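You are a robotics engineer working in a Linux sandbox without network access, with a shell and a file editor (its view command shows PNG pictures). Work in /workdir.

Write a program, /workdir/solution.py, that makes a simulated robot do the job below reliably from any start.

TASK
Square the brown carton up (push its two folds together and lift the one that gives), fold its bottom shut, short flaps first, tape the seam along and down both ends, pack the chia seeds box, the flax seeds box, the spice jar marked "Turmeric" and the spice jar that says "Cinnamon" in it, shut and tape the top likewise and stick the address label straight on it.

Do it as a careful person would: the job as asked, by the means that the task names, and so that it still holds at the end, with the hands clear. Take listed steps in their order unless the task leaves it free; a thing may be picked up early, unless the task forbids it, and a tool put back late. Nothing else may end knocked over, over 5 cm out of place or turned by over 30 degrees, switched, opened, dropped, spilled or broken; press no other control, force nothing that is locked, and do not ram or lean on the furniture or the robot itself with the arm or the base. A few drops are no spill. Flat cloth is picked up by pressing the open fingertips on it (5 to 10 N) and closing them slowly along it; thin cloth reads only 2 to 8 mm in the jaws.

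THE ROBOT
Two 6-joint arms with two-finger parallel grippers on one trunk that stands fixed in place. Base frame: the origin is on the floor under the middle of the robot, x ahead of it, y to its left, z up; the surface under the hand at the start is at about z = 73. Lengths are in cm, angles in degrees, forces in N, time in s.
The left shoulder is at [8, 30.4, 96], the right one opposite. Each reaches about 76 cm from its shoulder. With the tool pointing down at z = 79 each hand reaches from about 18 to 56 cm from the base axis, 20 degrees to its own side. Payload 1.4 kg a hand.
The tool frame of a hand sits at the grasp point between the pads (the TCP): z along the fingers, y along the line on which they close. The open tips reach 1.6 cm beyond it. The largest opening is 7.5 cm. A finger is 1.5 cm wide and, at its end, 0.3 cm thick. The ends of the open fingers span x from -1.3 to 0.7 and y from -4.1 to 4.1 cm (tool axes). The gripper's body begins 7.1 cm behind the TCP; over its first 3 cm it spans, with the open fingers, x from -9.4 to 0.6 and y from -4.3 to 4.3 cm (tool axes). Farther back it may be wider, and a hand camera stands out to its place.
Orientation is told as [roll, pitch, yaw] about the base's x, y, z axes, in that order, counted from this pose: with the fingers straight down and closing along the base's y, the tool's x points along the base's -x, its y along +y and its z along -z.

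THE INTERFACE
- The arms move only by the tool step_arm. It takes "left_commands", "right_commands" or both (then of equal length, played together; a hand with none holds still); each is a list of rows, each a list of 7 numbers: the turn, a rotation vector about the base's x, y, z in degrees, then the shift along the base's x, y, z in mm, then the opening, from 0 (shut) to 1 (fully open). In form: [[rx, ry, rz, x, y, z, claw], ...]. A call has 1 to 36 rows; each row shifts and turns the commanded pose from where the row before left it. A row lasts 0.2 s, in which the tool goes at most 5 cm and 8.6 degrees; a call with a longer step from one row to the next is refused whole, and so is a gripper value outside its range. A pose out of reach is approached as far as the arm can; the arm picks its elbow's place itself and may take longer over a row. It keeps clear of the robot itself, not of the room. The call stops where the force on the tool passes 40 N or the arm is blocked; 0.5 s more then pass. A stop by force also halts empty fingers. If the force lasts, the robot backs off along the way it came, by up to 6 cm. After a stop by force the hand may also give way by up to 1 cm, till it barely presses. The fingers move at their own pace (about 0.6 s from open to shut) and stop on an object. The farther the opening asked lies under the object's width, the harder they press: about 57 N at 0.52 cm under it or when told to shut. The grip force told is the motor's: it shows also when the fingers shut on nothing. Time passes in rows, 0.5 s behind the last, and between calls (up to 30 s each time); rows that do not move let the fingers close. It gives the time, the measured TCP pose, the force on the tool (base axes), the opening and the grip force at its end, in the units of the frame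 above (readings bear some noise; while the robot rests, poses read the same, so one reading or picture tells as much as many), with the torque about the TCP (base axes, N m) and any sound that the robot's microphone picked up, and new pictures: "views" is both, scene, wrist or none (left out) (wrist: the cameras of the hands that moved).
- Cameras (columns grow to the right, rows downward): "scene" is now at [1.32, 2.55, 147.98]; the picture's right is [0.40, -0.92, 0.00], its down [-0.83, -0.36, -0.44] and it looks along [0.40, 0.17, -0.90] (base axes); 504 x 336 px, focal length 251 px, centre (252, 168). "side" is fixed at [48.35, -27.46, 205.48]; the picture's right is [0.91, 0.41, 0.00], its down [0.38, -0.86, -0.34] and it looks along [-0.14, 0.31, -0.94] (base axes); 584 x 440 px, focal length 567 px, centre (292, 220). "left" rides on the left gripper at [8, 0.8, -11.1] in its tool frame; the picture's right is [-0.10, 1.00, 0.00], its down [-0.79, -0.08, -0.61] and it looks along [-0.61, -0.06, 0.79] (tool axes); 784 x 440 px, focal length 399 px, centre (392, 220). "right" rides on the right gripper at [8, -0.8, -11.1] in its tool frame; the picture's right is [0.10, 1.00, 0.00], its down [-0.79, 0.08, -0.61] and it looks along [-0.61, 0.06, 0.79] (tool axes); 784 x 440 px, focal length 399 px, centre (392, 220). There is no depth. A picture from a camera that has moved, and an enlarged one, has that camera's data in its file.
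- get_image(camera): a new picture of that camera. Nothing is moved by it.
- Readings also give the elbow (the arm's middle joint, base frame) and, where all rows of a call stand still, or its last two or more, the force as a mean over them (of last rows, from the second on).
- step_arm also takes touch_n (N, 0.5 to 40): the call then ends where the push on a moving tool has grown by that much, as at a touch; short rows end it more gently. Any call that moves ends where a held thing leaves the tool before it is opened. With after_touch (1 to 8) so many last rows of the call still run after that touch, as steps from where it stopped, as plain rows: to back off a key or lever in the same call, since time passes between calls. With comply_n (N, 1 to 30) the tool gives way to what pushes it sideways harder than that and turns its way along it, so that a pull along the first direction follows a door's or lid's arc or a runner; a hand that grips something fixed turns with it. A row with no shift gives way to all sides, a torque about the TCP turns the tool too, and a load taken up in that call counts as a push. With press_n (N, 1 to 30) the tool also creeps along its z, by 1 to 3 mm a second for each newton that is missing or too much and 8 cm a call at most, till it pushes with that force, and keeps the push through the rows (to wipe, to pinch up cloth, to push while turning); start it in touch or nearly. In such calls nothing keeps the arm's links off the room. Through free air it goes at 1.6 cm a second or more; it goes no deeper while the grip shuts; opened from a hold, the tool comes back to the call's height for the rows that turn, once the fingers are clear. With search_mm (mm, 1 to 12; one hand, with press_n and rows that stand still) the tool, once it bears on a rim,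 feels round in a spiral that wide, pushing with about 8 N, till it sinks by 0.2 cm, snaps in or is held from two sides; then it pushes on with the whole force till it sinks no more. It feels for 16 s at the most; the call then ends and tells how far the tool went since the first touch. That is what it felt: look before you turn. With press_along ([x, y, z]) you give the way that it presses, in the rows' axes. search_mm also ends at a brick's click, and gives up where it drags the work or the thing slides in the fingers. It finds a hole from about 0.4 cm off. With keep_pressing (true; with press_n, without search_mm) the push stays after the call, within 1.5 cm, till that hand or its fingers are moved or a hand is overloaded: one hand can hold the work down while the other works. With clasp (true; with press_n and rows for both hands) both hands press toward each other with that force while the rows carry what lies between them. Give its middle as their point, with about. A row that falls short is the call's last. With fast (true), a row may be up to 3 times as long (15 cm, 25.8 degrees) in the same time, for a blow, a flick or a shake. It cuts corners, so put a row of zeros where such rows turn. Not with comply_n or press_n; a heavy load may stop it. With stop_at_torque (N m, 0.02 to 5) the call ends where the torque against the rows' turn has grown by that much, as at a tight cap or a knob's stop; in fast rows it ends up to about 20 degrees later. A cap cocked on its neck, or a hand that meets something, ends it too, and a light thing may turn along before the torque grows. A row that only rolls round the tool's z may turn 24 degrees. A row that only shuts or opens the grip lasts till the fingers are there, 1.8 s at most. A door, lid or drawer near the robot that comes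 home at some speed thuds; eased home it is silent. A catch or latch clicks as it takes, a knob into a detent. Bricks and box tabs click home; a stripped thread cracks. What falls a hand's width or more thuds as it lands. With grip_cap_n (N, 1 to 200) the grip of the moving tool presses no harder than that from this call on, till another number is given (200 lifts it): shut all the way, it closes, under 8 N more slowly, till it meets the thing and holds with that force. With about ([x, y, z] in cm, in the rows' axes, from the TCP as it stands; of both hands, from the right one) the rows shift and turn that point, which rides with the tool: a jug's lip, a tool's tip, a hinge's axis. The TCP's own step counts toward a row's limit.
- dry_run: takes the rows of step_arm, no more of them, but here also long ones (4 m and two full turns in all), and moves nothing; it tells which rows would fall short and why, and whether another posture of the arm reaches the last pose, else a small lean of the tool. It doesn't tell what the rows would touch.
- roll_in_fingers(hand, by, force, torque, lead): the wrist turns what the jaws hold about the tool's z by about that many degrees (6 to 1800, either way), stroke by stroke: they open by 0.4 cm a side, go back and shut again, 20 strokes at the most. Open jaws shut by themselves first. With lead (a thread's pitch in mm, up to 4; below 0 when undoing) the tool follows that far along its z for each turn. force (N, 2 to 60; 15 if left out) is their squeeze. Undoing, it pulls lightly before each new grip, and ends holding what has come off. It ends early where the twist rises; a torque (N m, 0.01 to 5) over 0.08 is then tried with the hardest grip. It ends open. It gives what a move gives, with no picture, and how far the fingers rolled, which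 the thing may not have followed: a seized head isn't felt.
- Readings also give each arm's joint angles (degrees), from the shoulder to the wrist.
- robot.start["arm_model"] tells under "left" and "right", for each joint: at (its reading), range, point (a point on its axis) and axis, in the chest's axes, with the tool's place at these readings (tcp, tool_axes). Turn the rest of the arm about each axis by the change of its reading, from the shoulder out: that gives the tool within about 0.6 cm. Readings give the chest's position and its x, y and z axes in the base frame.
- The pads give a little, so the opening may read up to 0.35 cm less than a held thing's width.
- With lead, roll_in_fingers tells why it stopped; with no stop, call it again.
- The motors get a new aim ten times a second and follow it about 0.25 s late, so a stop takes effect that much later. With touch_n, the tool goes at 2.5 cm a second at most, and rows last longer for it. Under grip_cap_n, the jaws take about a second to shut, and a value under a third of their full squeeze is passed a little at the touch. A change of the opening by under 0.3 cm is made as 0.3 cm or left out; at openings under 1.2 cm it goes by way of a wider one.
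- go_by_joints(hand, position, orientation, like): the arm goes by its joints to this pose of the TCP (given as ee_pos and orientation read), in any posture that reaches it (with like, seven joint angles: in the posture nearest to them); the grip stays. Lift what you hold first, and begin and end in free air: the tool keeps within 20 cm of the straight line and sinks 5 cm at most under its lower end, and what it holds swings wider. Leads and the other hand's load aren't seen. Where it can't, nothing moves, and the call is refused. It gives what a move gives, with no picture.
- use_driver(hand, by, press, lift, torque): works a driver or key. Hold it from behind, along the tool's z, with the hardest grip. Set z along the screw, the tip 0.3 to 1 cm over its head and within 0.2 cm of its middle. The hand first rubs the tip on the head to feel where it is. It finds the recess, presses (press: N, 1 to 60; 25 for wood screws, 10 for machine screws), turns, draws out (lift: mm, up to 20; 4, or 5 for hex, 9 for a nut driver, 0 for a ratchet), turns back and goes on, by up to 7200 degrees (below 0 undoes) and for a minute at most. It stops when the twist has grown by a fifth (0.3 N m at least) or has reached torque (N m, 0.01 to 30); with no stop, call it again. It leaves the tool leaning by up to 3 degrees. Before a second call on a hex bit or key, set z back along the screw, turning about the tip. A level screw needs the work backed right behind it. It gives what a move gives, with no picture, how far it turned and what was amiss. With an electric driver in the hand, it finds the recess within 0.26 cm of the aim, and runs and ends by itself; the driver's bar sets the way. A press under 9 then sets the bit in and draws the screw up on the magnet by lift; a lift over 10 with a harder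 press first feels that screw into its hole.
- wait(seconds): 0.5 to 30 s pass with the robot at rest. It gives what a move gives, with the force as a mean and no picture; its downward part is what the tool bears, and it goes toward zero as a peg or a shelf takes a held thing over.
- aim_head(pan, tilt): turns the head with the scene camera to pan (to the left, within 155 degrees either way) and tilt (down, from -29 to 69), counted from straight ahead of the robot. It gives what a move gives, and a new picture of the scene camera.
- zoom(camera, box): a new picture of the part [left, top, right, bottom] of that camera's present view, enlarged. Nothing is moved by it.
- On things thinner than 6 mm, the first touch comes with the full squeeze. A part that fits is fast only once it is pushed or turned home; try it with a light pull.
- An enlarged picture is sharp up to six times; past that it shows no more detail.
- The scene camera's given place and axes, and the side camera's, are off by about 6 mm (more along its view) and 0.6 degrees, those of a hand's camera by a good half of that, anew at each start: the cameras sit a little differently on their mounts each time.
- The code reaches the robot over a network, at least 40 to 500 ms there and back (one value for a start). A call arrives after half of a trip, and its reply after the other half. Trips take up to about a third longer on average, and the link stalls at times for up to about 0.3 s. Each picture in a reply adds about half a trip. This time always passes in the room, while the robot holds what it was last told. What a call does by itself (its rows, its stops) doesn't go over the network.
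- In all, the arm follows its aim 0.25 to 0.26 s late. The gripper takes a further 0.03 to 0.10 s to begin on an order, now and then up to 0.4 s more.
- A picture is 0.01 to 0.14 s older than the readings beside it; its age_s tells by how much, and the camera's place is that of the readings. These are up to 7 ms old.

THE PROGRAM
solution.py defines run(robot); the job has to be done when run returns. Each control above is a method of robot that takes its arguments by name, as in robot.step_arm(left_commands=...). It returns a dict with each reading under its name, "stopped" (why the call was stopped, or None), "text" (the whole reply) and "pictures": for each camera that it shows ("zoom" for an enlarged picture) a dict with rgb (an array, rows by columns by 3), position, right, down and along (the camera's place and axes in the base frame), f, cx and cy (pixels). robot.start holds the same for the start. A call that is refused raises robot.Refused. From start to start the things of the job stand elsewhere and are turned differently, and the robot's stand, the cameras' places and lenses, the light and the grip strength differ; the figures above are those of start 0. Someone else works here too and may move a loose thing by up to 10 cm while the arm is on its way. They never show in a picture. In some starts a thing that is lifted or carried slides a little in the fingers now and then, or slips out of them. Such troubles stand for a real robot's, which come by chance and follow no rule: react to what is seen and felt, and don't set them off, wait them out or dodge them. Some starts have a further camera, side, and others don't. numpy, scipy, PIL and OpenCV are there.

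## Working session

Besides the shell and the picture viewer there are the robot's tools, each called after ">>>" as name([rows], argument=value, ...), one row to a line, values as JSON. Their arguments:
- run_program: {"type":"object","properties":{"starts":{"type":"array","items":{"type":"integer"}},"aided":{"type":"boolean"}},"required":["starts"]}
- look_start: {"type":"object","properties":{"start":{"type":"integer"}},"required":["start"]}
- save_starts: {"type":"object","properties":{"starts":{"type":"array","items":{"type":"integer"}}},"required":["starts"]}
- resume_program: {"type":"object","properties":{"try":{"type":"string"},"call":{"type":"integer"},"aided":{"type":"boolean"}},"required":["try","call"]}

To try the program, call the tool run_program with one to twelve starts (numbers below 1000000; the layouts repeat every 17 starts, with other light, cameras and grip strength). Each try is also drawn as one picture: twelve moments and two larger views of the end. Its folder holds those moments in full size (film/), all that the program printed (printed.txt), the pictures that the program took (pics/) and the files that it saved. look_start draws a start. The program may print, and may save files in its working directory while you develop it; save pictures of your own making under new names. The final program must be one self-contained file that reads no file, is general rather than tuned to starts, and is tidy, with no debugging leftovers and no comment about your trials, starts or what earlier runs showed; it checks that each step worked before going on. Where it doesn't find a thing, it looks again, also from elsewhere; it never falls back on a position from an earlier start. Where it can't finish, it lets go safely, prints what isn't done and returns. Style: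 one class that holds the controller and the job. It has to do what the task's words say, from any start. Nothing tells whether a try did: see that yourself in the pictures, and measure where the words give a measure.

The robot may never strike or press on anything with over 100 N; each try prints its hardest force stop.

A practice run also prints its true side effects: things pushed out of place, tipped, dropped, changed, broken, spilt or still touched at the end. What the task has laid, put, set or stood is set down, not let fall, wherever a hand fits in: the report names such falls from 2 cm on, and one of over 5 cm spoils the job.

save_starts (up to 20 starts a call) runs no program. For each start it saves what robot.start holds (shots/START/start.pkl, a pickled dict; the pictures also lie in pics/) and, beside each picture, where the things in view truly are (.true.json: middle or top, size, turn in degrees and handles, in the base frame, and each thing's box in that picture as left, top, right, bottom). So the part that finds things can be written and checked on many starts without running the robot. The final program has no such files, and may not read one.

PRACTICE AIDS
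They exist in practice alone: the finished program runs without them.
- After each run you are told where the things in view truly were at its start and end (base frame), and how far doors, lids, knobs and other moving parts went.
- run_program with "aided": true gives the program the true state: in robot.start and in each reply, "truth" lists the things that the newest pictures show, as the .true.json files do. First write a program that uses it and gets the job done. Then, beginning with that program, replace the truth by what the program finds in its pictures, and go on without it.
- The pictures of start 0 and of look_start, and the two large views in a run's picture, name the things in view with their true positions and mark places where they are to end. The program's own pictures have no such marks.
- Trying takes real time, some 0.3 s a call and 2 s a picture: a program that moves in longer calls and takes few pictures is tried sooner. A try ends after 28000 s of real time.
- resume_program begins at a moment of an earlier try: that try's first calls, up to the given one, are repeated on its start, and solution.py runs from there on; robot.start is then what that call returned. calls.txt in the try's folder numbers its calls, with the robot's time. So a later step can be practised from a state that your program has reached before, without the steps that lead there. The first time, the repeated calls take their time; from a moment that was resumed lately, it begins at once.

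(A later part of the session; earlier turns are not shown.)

```bash
cd /workdir && for s in runs/098_start* runs/087_start* runs/083_start* runs/082_start*; do awk '/pinned/{p=$2" "$3} /00look/{f=1} f&&p&&/ m q=/{match($0,/skew [0-9]+/); sk=substr($0,RSTART+5,RLENGTH-5); printf "%s>%s; ", p, sk; p=""} /01squa/{exit}' $s/log.txt; done | fold -w 200; echo; sed -n '/01squa/,/05tape/p' runs/098_start163/log.txt | grep -v "^   confirm\|^   overlap\|found" | cut -c1-150
```

```text
0.01 0.18>17; 0.20 0.21>19; 0.33 0.21>20; 0.26 0.15>17; 0.54 0.16>18; 0.11 0.22>19; 0.07 0.12>18; 0.19 0.24>18; 0.14 0.04>17; 0.09 0.12>18; -0.12 0.21>5; -0.17 0.18>5; -0.16 0.15>5; -0.24 0.21>5; -0.2
3 0.20>19; 0.27 0.18>19; 0.15 0.23>18; 0.35 0.23>18; -0.10 0.19>19; 0.25 0.21>18; 0.48 0.22>18; -0.13 0.25>20; 0.25 0.14>17; 0.07 0.17>18; -0.31 0.20>17; 0.33 0.16>19; 0.13 0.22>19; -0.16 0.14>18; 0.3
3 0.16>19; 0.18 0.24>18; 0.33 0.20>19; 0.19 0.11>17; 0.44 0.23>18; -0.11 0.20>19; 0.02 0.11>18; 0.01 0.13>19; 0.06 0.17>19; -0.16 0.27>18; 0.15 0.20>18; -0.04 0.21>20; 0.23 0.14>20; 0.37 0.24>19; 0.18
 0.12>18; 0.23 0.19>19; 0.06 0.17>19; -0.05 0.17>18; 0.08 0.21>18; -0.01 0.14>4; 0.14 0.11>18; 0.38 0.27>17; 0.34 0.25>18; -0.08 0.18>18; 0.34 0.21>18; 
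[230] 01squaup t=698 real=657 cpu=55
  m q=1.18 at [ 41.  -15.6  84.3] yaw -85.8 skew 89 up [-1. -1. -2.  0.] [244]  C=[33.5, -15.9, 84.4] yaw -85.0 tilt 90 rightW=87
[244] 02stanbottup t=741 real=692 cpu=58
  m q=1.19 at [ 40.9 -15.1  84.3] yaw -83.8 skew 88 up [-0. 24. -2.  0.] [259]  C=[33.4, -15.8, 84.4] yaw -83.0 tilt 90 rightB=28 rightW=87
  m q=1.18 at [ 41.2 -15.4  84.3] yaw -83.2 skew 88 up [-0. 24. -3. 29.] [274]  C=[33.8, -16.1, 84.4] yaw -83.0 tilt 90 rightB=28 rightW=87
  m q=1.24 at [ 41.1 -15.2  84.3] yaw -84.0 skew 88 up [ 1. 65. -3. 67.] [287]  C=[33.8, -15.9, 84.4] yaw -83.0 tilt 90 rightB=66
[287] 03foldshorbottflap t=874 real=805 cpu=66
  m q=1.20 at [ 48.  -18.2  84.3] yaw -47.0 skew 87 up [ 1. 66. -1. 67.] [301]  C=[42.4, -22.8, 84.4] yaw -47.0 tilt 90
  m q=1.25 at [ 48.4 -18.4  84.3] yaw -47.5 skew 88 up [-2. 90. 43. 88.] [321]  C=[42.5, -22.9, 84.4] yaw -47.0 tilt 90
  m q=1.30 at [ 48.7 -17.9  84.3] yaw -47.8 skew 89 up [42. 87. 35. 87.] [336]  C=[43.1, -22.4, 84.4] yaw -48.0 tilt 90 frontB=42
[336] 04foldlongbottflap t=1024 real=935 cpu=73
   gun [ 0.01 -0.03 -0.08 -0.42  0.89 -0.38] 0.48
   roll [12.82  0.01 -4.32] 
   roll [ 8.32 -0.34 -4.37] 
   roll [ 8.3  -0.33 -1.28] 
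   roll [11.1   0.04 -0.45] 
   roll [12.34 -0.02 -3.02] 
   roll [ 8.32 -0.37 -3.62] 
   roll [ 8.3  -0.49 -1.3 ] 
   roll [11.16 -0.01 -0.56] 
   roll [7.27 0.32 0.99] 
   roll [7.2  0.45 1.  ] 
[376] in ['tape_shut', 'tape_seam', 'tape_right_end', 'roll_tape']
   TROUBLE the roller got stuck
  SEARCH q=1.30 at [ 45.8 -15.9  84.3] yaw -44.1 skew 90 up [44. 88. 35. 88.] [398]  C=[40.4, -20.8, 84.4] yaw -44.0 tilt 90 frontB=45
  m q=1.30 at [ 47.5 -17.8  84.3] yaw -47.4 skew 90 up [45. 84. 35. 87.] [411]  C=[41.8, -22.4, 84.4] yaw -47.0 tilt 90 frontB=44
   gun [-0.06 -0.06 -0.1  -0.51  1.02 -0.16] 0.48
   roll [12.36 -0.1  -4.3 ] 
   roll [10.01 -0.21 -4.31]  rip
   roll [ 9.99 -0.29 -1.27]  rip
   roll [11.11  0.01 -0.36] 
   roll [7.81 0.54 1.36]  rip
   roll [7.53 0.31 1.23] 
   roll [2.58 0.18 1.23]  rip, rip
   roll [-8.1  -0.36  1.19]  rip, rip, rip, rip rip,
   roll [-11.47  -0.07  -1.2 ] 
   roll [-10.13  -0.61  -1.11]  rip
   roll [-9.94 -0.66 -4.12]  rip
   roll [-9.9  -0.33 -4.39]  snap
   roll [-13.41  -0.04   3.71] 
  m q=1.18 at [ 47.8 -17.8  84.3] yaw -45.0 skew 90 up [89. 84. 89. 87.] [457]  C=[42.3, -22.6, 84.4] yaw -45.0 tilt 90 frontB=90 rightB=90 rightW=89
   tape [-1.25 -0.52 -1.26 -0.52]
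[458] 05tapebott t=1379 real=1365 cpu=106
```

```bash
cd /workdir && cat src/j_tape.py
```

```text
    # ------------------------------------------------------------ taping

    def roller_way(self, path):
        """Waypoints for the gun. A row has the roller's place along the seam and over it, the tilt and the push."""
        along, over, tilt, push_along, push_up = np.array(path, float).T
        top, held = carton_top(self.carton), self.load['right']['frame']
        frames = (top @ shift(np.outer(along, X) + np.outer(over, Z)) @ turn(Y, tilt) @ pose(np.column_stack([-Z, X, -Y]))
                  @ shift(-ROLLER) @ np.linalg.inv(held))
        pushes = np.outer(push_along, top[:3, 0]) + np.outer(push_up, Z)
        return [pushing(frame, push, apply(held, ROLLER)) for frame, push in zip(frames, pushes)]

    def roller_place(self):
        """Where the roller is along the seam, across it and over it."""
        return apply(np.linalg.inv(carton_top(self.carton)) @ self.hand_pose('right') @ self.load['right']['frame'], ROLLER)

    def gun_sweep(self, way):
        """The balls that the right arm and the gun pass through on a way."""
        centres, radii = self.along('right', np.array([frame for frame, _ in way]))
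        return centres.reshape(-1, 3), np.tile(radii, len(way))

    def hold_long_flaps(self, other):
        """Presses both long flaps shut with the left fingers near the seam's left end. Returns their pose."""
        angles, openings = np.array([45, 60, 75, 90]), [7.5, 7.5, 6.8, 4.9, 3.8, 3.4]
        heights = np.r_[9, 6, 4.6 * cos(angles) + .1]
        lean, side = grid([35, 45, 55], [1, -1])
        grips = tool(np.outer(sin(lean), X) - np.outer(cos(lean), Z), -np.outer(side, X), np.zeros(3))
        aside = 3.2 * (sin(self.carton['upper'][NEAR]) - sin(self.carton['upper'][FAR]))
        tips = np.column_stack([np.full(6, -5), aside * np.array([1, 1, 1, .5, 0, 0]), heights])
        way = self.choose('hold the long flaps', 'left', carton_top(self.carton) @ shift(tips) @ grips[:, None],
                          self.obstacles(['carton']), abs(lean - 45) / 20, opening=np.array(openings), other=other)
        self.travel('left', way[0], FULL_OPENING, hold=0)
        self.move('left', way[1], step=1.2)
        for frame, angle, opening in zip(way[2:], angles, openings[2:]):
            self.move('left', pushing(frame, -16 * sin(angle) * Z), opening=opening)
        picture = self.look(corners(slab(carton_top(self.carton), (LENGTH, WIDTH, FLAP))))
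        if any(flute_angle(picture, self.carton, wall, .055) is not None for wall in (NEAR, FAR)):
            raise Trouble('the long flaps did not shut')
        self.carton, = self.with_flaps([90], NEAR, FAR)
        return way[-1]

    def hold_edge(self, gun_way):
        """Moves the left fingertips from the seam to the far edge of the carton's top, and presses there. Returns their pose."""
        place, lean, heading, roll = grid([-6, -2, 2, 6], [30, 45, 58], [-90, -65, -40, -15, 10], [0, 45, -45, 90, -90, 180])
        ahead = np.column_stack([cos(heading), sin(heading), 0 * heading])
        grips = tool(ahead * sin(lean)[:, None] - np.outer(cos(lean), Z), -ahead, np.outer(place, X) + (WIDTH / 2 - .9) * Y)
        ways = carton_top(self.carton) @ shift([(0, 0, 3.5), (0, 0, .3)]) @ (grips @ turn(Z, roll))[:, None]
        cost = abs(lean - 30) / 40 + abs(place) / 15 + abs(sin(roll)) / 5
        above, down = self.choose('steady the carton', 'left', ways, self.obstacles(), cost,
                                  lambda k: {'left': [pushing(ways[k, 1], -16 * Z)] * len(gun_way) + [ways[k, 0]], 'right': gun_way},
                                  opening=0, tips=4, other=self.gun_sweep(gun_way))
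        seam = self.aim['left'][0]
        self.move('left', seam, shift(3.5 * Z) @ seam)
        self.travel('left', above, 0, hold=0)
        self.move('left', down, pushing(down, -16 * Z), step=1)
        return down

    def roll_tape(self, path, backing=None, **options):
        """Leads the roller along a path, against the left hand's hold if given. Returns what was heard."""
        ways = {'right': self.roller_way(path)}
        if backing is not None:
            along = carton_top(self.carton)[:3, 0]
            ways['left'] = [pushing(backing, -16 * Z - .7 * row[3] * along) for row in path]
        self.heard = ''
        self.follow(ways, **{'step': .6, 'hold': 2, **options})
        self.note('roll', self.roller_place(), self.heard.replace('heard:', '')[:24])
        if np.linalg.norm(self.roller_place()[::2] - path[-1][:2]) > 2.8:
            raise Trouble('the roller got stuck')
        return self.heard

    def tape_right_end(self, backing):
        """Rolls up the right end wall and over its edge. Returns where along the seam it has felt that wall."""
        end, on = ROLLER_END, ROLLER_RADIUS
        for low in -4.1, -3.3:
            self.roll_tape([(end + 2, low, 5, 0, 0)], step=1.5)
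            sounds = self.roll_tape([(end, low, 5, 0, 0), (end, low, 5, -5, 0)], backing, hold=3)
            wall = self.roller_place()[0] - .3
            sounds += self.roll_tape([(end, -.6, 5, -5, 0)], backing)
            wall = max(wall, self.roller_place()[0])
            clear = max(wall, end) + .7
            self.roll_tape([(wall, -.6, 5, 0, 0), (clear, -.6, 5, 0, 0)], backing, step=.8)
            if 'rip' in sounds and 'snap' not in sounds:
                break
        for inside in wall - 2.7, wall - 4:
            self.roll_tape([(clear, 2, 5, 0, 0), (inside, 2, 5, 0, 0), (inside, on - .7, 5, 0, 0)], step=.8)
            if self.roller_place()[0] < wall - 2:
                break
        self.roll_tape([(inside - 1, on, 5, 0, -6)])
        if self.roller_place()[2] < .1:
            raise Trouble('the roller slipped off the edge')
        return wall

    def tape_seam(self):
        """Runs tape up the right end wall, along the seam and down the left end wall, and cuts it there."""
        end, on, low = ROLLER_END, ROLLER_RADIUS, -4.5
        start = [(end + 2, -4, 5, 0, 0), (end, -4, 5, -5, 0), (end + .7, 2, 5, 0, 0), (end - 3, on, 5, 0, -6)]
        along = [(1, on, 0, 0, -6), (-4, on, -20, 0, -6), (-7, on, -45, 0, -6), (-8.3, on, -58, 0, -5)]
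        down = [(-end, -1.2, -58, 0, 0), (-end, -1.2, -58, 5, 0), (-end, low, -58, 5, 0)]
        cut = [(-end, low, tilt, 5, 0) for tilt in (-38, -31, -24, -17)]
        away = [(-end - 3, low + 1, -38, 0, 0), (-end - 3, 4, -38, 0, 0)]

        def over(beyond):
            return [(-8.5, 1.6, -58, 0, 0), (beyond, 1.6, -58, 0, 0), (beyond, -1.2, -58, 0, 0)]

        self.travel('right', self.roller_way([(end + 5.5, -3, 5, 0, 0)])[0][0], hold=3)
        self.measure_gun()
        backing = self.hold_long_flaps(self.gun_sweep(self.roller_way(start + along[:1])))
        beyond = min(self.tape_right_end(backing) - 2 * end - .4, -end - .6)
        self.roll_tape(along[:1])
        backing = self.hold_edge(self.roller_way(along + over(beyond) + down + cut[:2] + away))
        self.roll_tape(along[1:], backing)
        level = self.roller_place()[2]
        for farther in 0, 1:
            self.roll_tape(over(beyond - farther)[farther:], backing)
            if self.roller_place()[2] < level - .9:
                break
        sunk = np.array([0, np.clip(self.roller_place()[2] - level + 2.1, 0, 1.2), 0, 0, 0])
        self.roll_tape(np.array([over(beyond - farther)[-1], *down[:2]]) - sunk, backing, hold=3)
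        self.roll_tape(down[2:], backing)
        for row in cut:
            if 'snap' in self.roll_tape([row], backing):
                break
        self.roll_tape([(*row[:3], 0, 0), *away], backing, step=1.5, hold=0)
        self.move('left', backing, shift(4 * Z) @ backing, hold=0)
        self.park('left')

    def is_taped(self):
        """Whether the flaps lie shut and the seam and the end wall that the head sees show the colour of tape."""
        if self.carton['upper'][[NEAR, FAR]].min() < 78:
            return False
        top = carton_top(self.carton)
        self.clear_view(corners(slab(top, (LENGTH + 2, WIDTH, 0))))
        picture = self.look(corners(box(top, (-12, -8, -6), (12, 8, 0))), 4)

        def blueness(points):
            return tones(sample(picture['rgb'], project(picture, apply(top, points))[None])[0])[:, 1]

        def strip(across):
            return blueness(np.column_stack(grid(np.linspace(-8, 8, 17), across, [-.3])))

        def tail(across):
            return blueness(np.column_stack(grid([-LENGTH / 2 - BOARD], across, np.linspace(-1.2, -3.6, 5))))

        self.note('tape', np.array([np.median(part(across)) for part in (strip, tail) for across in ([-.8, .8], [-5, 5])]))
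        return all(np.mean(part([-.8, .8]) < np.median(part([-5, 5])) - .3) > .7 for part in (strip, tail))

    def tape_shut(self):
        """Tapes the seam, lays the gun down and looks whether the tape holds the flaps."""
        if not self.is_taped():
            self.shut_long_flaps()
            self.fetch_gun()
            self.tape_seam()
            self.lay_gun(self.gun_rest)
            self.check_carton(*self.with_flaps([42], NEAR, FAR), skew=0, flaps=(6, 0, 6, 0))
            if not self.is_taped():
                raise Trouble('the tape does not hold the seam')
        self.carton = dict(self.carton, upper=np.full(4, 90.), taped=True)
```

```bash
cd /workdir && wc -l src/*.py && cat build
```

```text
   272 src/a_geometry.py
   249 src/b_models.py
   251 src/b_vision.py
   314 src/c_control.py
    82 src/d_capture.py
    95 src/e_calibrate.py
   258 src/f_survey.py
   202 src/g_open.py
   170 src/h_carry.py
   131 src/i_fold.py
    94 src/j_gun.py
   157 src/j_tape.py
   167 src/k_pack.py
   120 src/l_label.py
   119 src/m_job.py
     4 src/z_run.py
  2685 total
#!/usr/bin/env python3
"""build [dev/x.py [state.pkl]]: concatenates src/ (+ dev wrapper, test file, embedded state) into solution.py"""
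import sys,glob,py_compile,base64,os
os.chdir('/workdir')
s=''.join(open(f).read() for f in sorted(glob.glob('src/[a-y]_*.py')))
if len(sys.argv)>1:
    st=base64.b64encode(open(sys.argv[2],'rb').read()).decode() if len(sys.argv)>2 else None
    s+='\n\nSTATE='+repr(st)+'\n'+open('dev/wrap.py').read()+'\n'+open(sys.argv[1]).read()
else: s=''.join(l for l in s.splitlines(True) if not l.lstrip().startswith('self.note('))+open('src/z_run.py').read()
open('solution.py','w').write(s); py_compile.compile('solution.py',doraise=True)
```

```bash
cd /workdir && cat src/g_open.py
```

```text
    # ------------------------------------------------------------ squaring the carton up

    def floor_room(self, places, points):
        """How far points of something flat stay from trays and card, at each of its places (x, y, yaw)."""
        points = apply(standing(*np.moveaxis(places, -1, 0), TABLE + .5), points)
        return np.min([box_distance(points, (frame, half + 99 * Z)).min(-1)
                       for frame, half in self.solids['trays'] + self.solids['card']], 0)

    def align_carton(self):
        """Brings the lying carton to where the arms can work on it, with the flaps of its free end towards the robot."""
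        flat, soft = self.carton['skew'] < 9, self.carton['lower'].min() < 80
        if soft and self.carton['skew'] > 50:
            self.tow_carton()
            return
        half = (LENGTH + WIDTH * abs(cos(self.carton['skew']))) / 2
        u, v = grid(np.linspace(-1, 1, 11), np.linspace(-1, 1, 9))
        rim = np.column_stack([u * half, v * (HEIGHT / 2 + FLAP), 0 * u])[np.maximum(abs(u), abs(v)) == 1]
        fingers = np.array([(half + 2, side * 4.2, 0) for side in (1, -1)])

        def awkwardness(places):
            x, y, yaw = places.T
            beyond = 2 * np.maximum(abs(x - 49) - 2.7, 0) + np.maximum(abs(wrap(yaw + 95)) - 10, 0) + np.maximum(abs(y + 17) - 15, 0)
            room = self.floor_room(places, np.vstack([rim, fingers]))
            return beyond + (abs(x - 48) / 2 + abs(y + 19) / 8 + abs(wrap(yaw + 95)) / 6 + np.interp(room, (-9, .2, 1.5), (30, 1, 0))
                             + 2 * np.maximum(self.table_edge + 12.8 - x, 0)) * (1 if flat else .1)

        places = np.column_stack(grid(np.arange(44, 55, 1.), np.arange(-32, -5, .5), np.arange(-103, -84, 4.)))
        goal = places[awkwardness(places).argmin()]
        for attempt in range(6):
            frame = self.carton['frame']
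            here = np.r_[apply(frame, carton_middle(self.carton))[:2], goal[2] + wrap(yaw_of(frame) - goal[2])]
            if np.diff(awkwardness(np.array([goal, here]))) < 1.8 + .5 * attempt:
                return
            share = np.linspace(0, 1, 13)[:, None]
            bends = np.column_stack(grid(np.arange(-6, 7, 1.5), np.arange(-6, 7, 1.5), [-20, 0, 20]))[:, None]
            ways = here + (goal - here) * share + bends * np.sin(np.pi * share)**.5
            room = np.minimum(self.floor_room(ways[:, 1:-1], rim), 1.5).mean(1)
            way = ways[np.argmax(room - np.linalg.norm(bends[:, 0] * (1, 1, .2), axis=1) / 40)]
            self.drag_carton(way[:max(2, np.cumprod(abs(way[:, 2] - here[2]) < 70).sum())])
            self.park()
            if flat:
                self.find_flat_carton(self.overview())
            else:
                self.check_carton(skew=8 * soft)
        raise Trouble('could not lay the carton straight')

    def slide_carton(self, ways, force):
        """Presses fingertips on the carton at the second pose of their ways and takes it along to the last but one."""
        for hand, way in ways.items():
            self.travel(hand, way[0], 0, hold=0)
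        self.confirm_carton()
        pushes = {}
        for hand, way in ways.items():
            heading = np.gradient(way[1:-1, :3, 3], axis=0)
            heading /= np.linalg.norm(heading, axis=1, keepdims=True) + .1
            pushes[hand] = [way[1], pushing(way[1], -force * Z),
                            *(pushing(frame, force * (.3 * ahead - Z)) for frame, ahead in zip(way[2:-1], heading[1:])),
                            pushing(way[-2], -force * Z), way[-2], way[-1]]
        self.follow(pushes, step=1.3)

    def drag_carton(self, places):
        """Slides the flat or shut carton's middle through places (x, y, yaw) under a fingertip of each hand."""
        top = max(corners(solid)[:, 2].max() for solid in carton_solids(self.carton)[::3])
        level, spread, force = (TABLE + 2 * BOARD, 9.5, 5) if self.carton['skew'] <= 50 else (top, 5.3, 4)
        places = np.concatenate([places[:1], places, places[-1:]])
        frames = standing(*(places - (0, 0, places[[0, -1], 2].mean())).T, level)
        roll, lean, slant = grid(np.arange(0, 360, 45), [15, 30], [0, .25, .5, .9])
        ways, other = {}, ()
        for hand, side in SIDE.items():
            tips = apply(frames, spread * side * Y)
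            tips[[0, -1], 2] = top + 4
            grips = tool(np.column_stack([slant, -side * sin(lean), -cos(lean)]), X, np.zeros(3)) @ turn(Z, roll)
            ways[hand] = self.choose('drag the carton', hand, shift(tips) @ grips[:, None], self.obstacles(['carton', 'table']),
                                     (lean - 15) / 40 + slant, opening=0, other=other)
            other = self.along(hand, ways[hand], 0)
        self.slide_carton(ways, force)
        change = places[-1] - places[0]
        self.carton = moved(self.carton, change * (1, 1, 0), change[2])

    def tow_carton(self):
        """Pulls the open tube into reach by its lowest flap, as it would shear under a push from above.

        It trails the fingertips, so a pull to the side also turns it.
        """
        for _ in range(3):
            (x, y), yaw = self.carton['frame'][:2, 3], yaw_of(self.carton['frame'])
            if 44.7 < x < 52.7 and -27 < y < -2 and -104 < yaw < -79:
                return
            aside = np.clip(np.clip(wrap(yaw + 90), -8, 8), -22 - y, -3 - y)
            offsets = np.outer([0, 0, .25, .5, .75, 1, 1], (1.3 * (49 - x), aside, 0))
            spots = apply(self.carton['frame'], (0, -WIDTH / 2, HEIGHT / 2 + FLAP - 1.3)) + offsets
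            spots[[0, -1]] += 2.5 * (Z - X)
            panels = moving_panels([moved(self.carton, offset) for offset in offsets])
            around = self.obstacles(['carton', 'table']) + [panel for (_, wall), panel in panels.items() if wall != NEAR]
            ways, cost = self.pin_poses(spots, [40, 36, 32, 27])
            self.slide_carton({'left': self.choose('tow the carton', 'left', ways, around, cost, opening=0)}, 3.5)
            self.carton = moved(self.carton, .65 * offsets[-1], -aside)
            self.check_carton(skew=8)

    def fold_tip(self, carton, angle):
        """Where fingertips touch the lying carton's right wall, just under its upper fold, at a skew."""
        below = np.interp(angle, (36, 110), (.25, 1.5))
        return apply(carton['frame'], (LENGTH / 2 + .8 + WIDTH * cos(angle), WIDTH * (sin(angle) - .5) - BOARD - below, 0))

    def pin_poses(self, tips, leans):
        """Rows of poses in which the left fingertips come down on the lying carton's lowest flap from the robot's side."""
        e, up, near = self.carton['frame'][:3, :3].T
        slant, lean = grid([-.2, -.05, .1, .25, .4], leans)
        along = np.outer(slant, e) - np.outer(sin(lean), near) - np.outer(cos(lean), up)
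        return tool(along[:, None], -e, np.array(tips)), abs(slant - .25) + abs(lean - leans[0]) / 15

    def fold_poses(self, tips):
        """Rows of poses in which the open right fingers push the lying carton's fold."""
        e, up, near = self.carton['frame'][:3, :3].T
        slant = np.array([-.3, -.15, .05, .2, .35])
        return tool((np.outer(slant, e) - up)[:, None], -e, np.array(tips)), 2 * abs(slant - .05)

    def start_opening(self):
        """Holds the left fold's lower layer and pushes the right fold towards it, lifting it as it gives."""
        e, up, near = self.carton['frame'][:3, :3].T
        strip = apply(self.carton['frame'], (0, -WIDTH / 2 - BOARD, HEIGHT / 2 + FLAP))
        angles = (2, 6, 10, 15, 20, 28, 35, 42)
        tips = [self.fold_tip(self.carton, angle) for angle in angles]
        behind = tips[0] + .7 * e - .1 * up
        around = self.obstacles(['carton', 'table', 'trays'])
        ways, cost = self.pin_poses([strip + 4 * up, strip], [18])
        above, pin = self.choose('hold the flat carton', 'left', ways, around, cost, opening=0, other=())
        ways, cost = self.fold_poses([behind + 5 * up, behind, *tips, self.fold_tip(self.carton, 20) + 2 * e])
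        way = self.choose('push the fold', 'right', ways, around, cost, opening=FULL_OPENING, other=self.along('left', pin, 0))
        self.travel('right', way[0], FULL_OPENING, hold=0)
        self.travel('left', above, 0, hold=0)
        self.confirm_carton()
        pin = self.pin_strip(pin, near)
        self.move('right', way[1], step=1, hold=2)
        self.move('right', *(pushing(frame, -6 * e) for frame in way[2:-1]), step=.5, hold=8)
        self.move('right', pushing(way[-3], -3 * e), way[-1], shift(5 * up) @ way[-1], step=1)
        self.move('left', pin, shift(2 * near + 2 * up) @ pin, step=1)
        self.carton['skew'] = 18

    def pin_strip(self, edge, outwards):
        """Steps the left fingertips off the upper layer on to the narrow strip of the lower one that stands out."""
        levels = []
        for offset in np.r_[-1.2, np.arange(-.45, 1.2, .14)]:
            frame = shift(offset * outwards) @ edge
            self.move('left', shift(1.8 * Z) @ frame, frame, step=.5)
            levels.append(self.fingertip('left')[2])
            self.note('probe', offset, (self.fingertip('left') - apply(edge, TIP * Z)) @ outwards, levels[-1] - TABLE)
            if levels[-1] < levels[0] - .25:
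                self.move('left', pushing(shift(.2 * Z) @ frame, -12 * Z), hold=2)
                self.note('pinned', (self.fingertip('left') - apply(edge, TIP * Z)) @ outwards, self.fingertip('left')[2] - TABLE)
                return shift(.2 * Z) @ frame
            self.move('left', shift(1.8 * Z) @ frame, step=1, hold=0)
        raise Trouble('did not feel the edge of the flat carton')

    def overbend(self):
        """Pushes the half open carton well past square, as its creases spring back."""
        carton = self.carton
        e, up, near = carton['frame'][:3, :3].T
        goods = [solid for name in THINGS for solid in self.solids[name]]
        for slide in np.arange(np.clip(carton['frame'][1, 3] + 16, 0, 5), 9, .5):
            bent = carton_panels(dict(carton, frame=shift(slide * e) @ carton['frame'], skew=135))
            points = np.concatenate([np.linspace(*edge, 15) for edge in outline(bent.values())[0]])
            if min(box_distance(points, solid).min() for solid in goods) > 1.2:
                break
        angles = np.linspace(carton['skew'], 134, 12)
        slides = np.interp(angles, (max(60, angles[0]), 115), (0, slide))[:, None] * e
        spot = apply(carton['frame'], (1, -WIDTH / 2, HEIGHT / 2 + FLAP - .9))
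        above = spot + 3.5 * near + 2.5 * up
        around = self.obstacles(['carton', 'table', 'trays'])
        ways, cost = self.pin_poses([above, spot + up, *(spot + slides), above + slides[-1]], [40, 36, 32])
        pin = self.choose('hold the carton down', 'left', ways, around, cost, opening=0, other=())
        tips = [self.fold_tip(carton, angle) for angle in angles] + slides
        back = [self.fold_tip(carton, angle) + slides[-1] for angle in (115, 100, 85, 70)]
        ways, cost = self.fold_poses([tips[0] + 2.5 * e + 4 * up, tips[0] + 2.5 * e, *tips, *back, back[-1] + 1.5 * (e + up)])
        way = self.choose('push the fold', 'right', ways, around, cost, opening=FULL_OPENING, other=self.along('left', pin[-2], 0))
        self.travel('left', pin[0], 0, hold=0)
        self.travel('right', way[0], FULL_OPENING, hold=0)
        self.confirm_carton()
        self.follow({'left': [pin[1], pin[2], pushing(pin[2], -12 * up)], 'right': [way[1]] * 3}, step=1)
        drag = 3.5 * np.minimum(np.linalg.norm(np.diff(slides, axis=0, prepend=0), axis=1) * 3, 1)
        pushes = [(cos(angle) * up * (angle > 90) - sin(angle) * e) * np.interp(angle, (100, 134), (3, 5.5)) for angle in angles]
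        self.follow({'left': [pushing(frame, pull * e - 12 * up) for frame, pull in zip(pin[2:], drag)],
                     'right': [pushing(frame, push) for frame, push in zip(way[2:-5], pushes)]}, step=1)
        self.call('wait', seconds=12)
        self.move('right', *way[-5:], step=1.5)
        self.move('left', *pin[-2:], step=1)
        self.carton = dict(carton, frame=shift(slides[-1]) @ carton['frame'], skew=88)

    def square_up(self):
        """Opens the flat carton to a square tube that lies on its front wall."""
        for _ in range(9):
            self.align_carton()
            if self.carton['skew'] < 9:
                self.start_opening()
            else:
                self.overbend()
            self.check_carton(skew=8)
            if self.carton['skew'] > 86:
                return
        if self.carton['skew'] < 78:
            raise Trouble('could not square the carton up')
```

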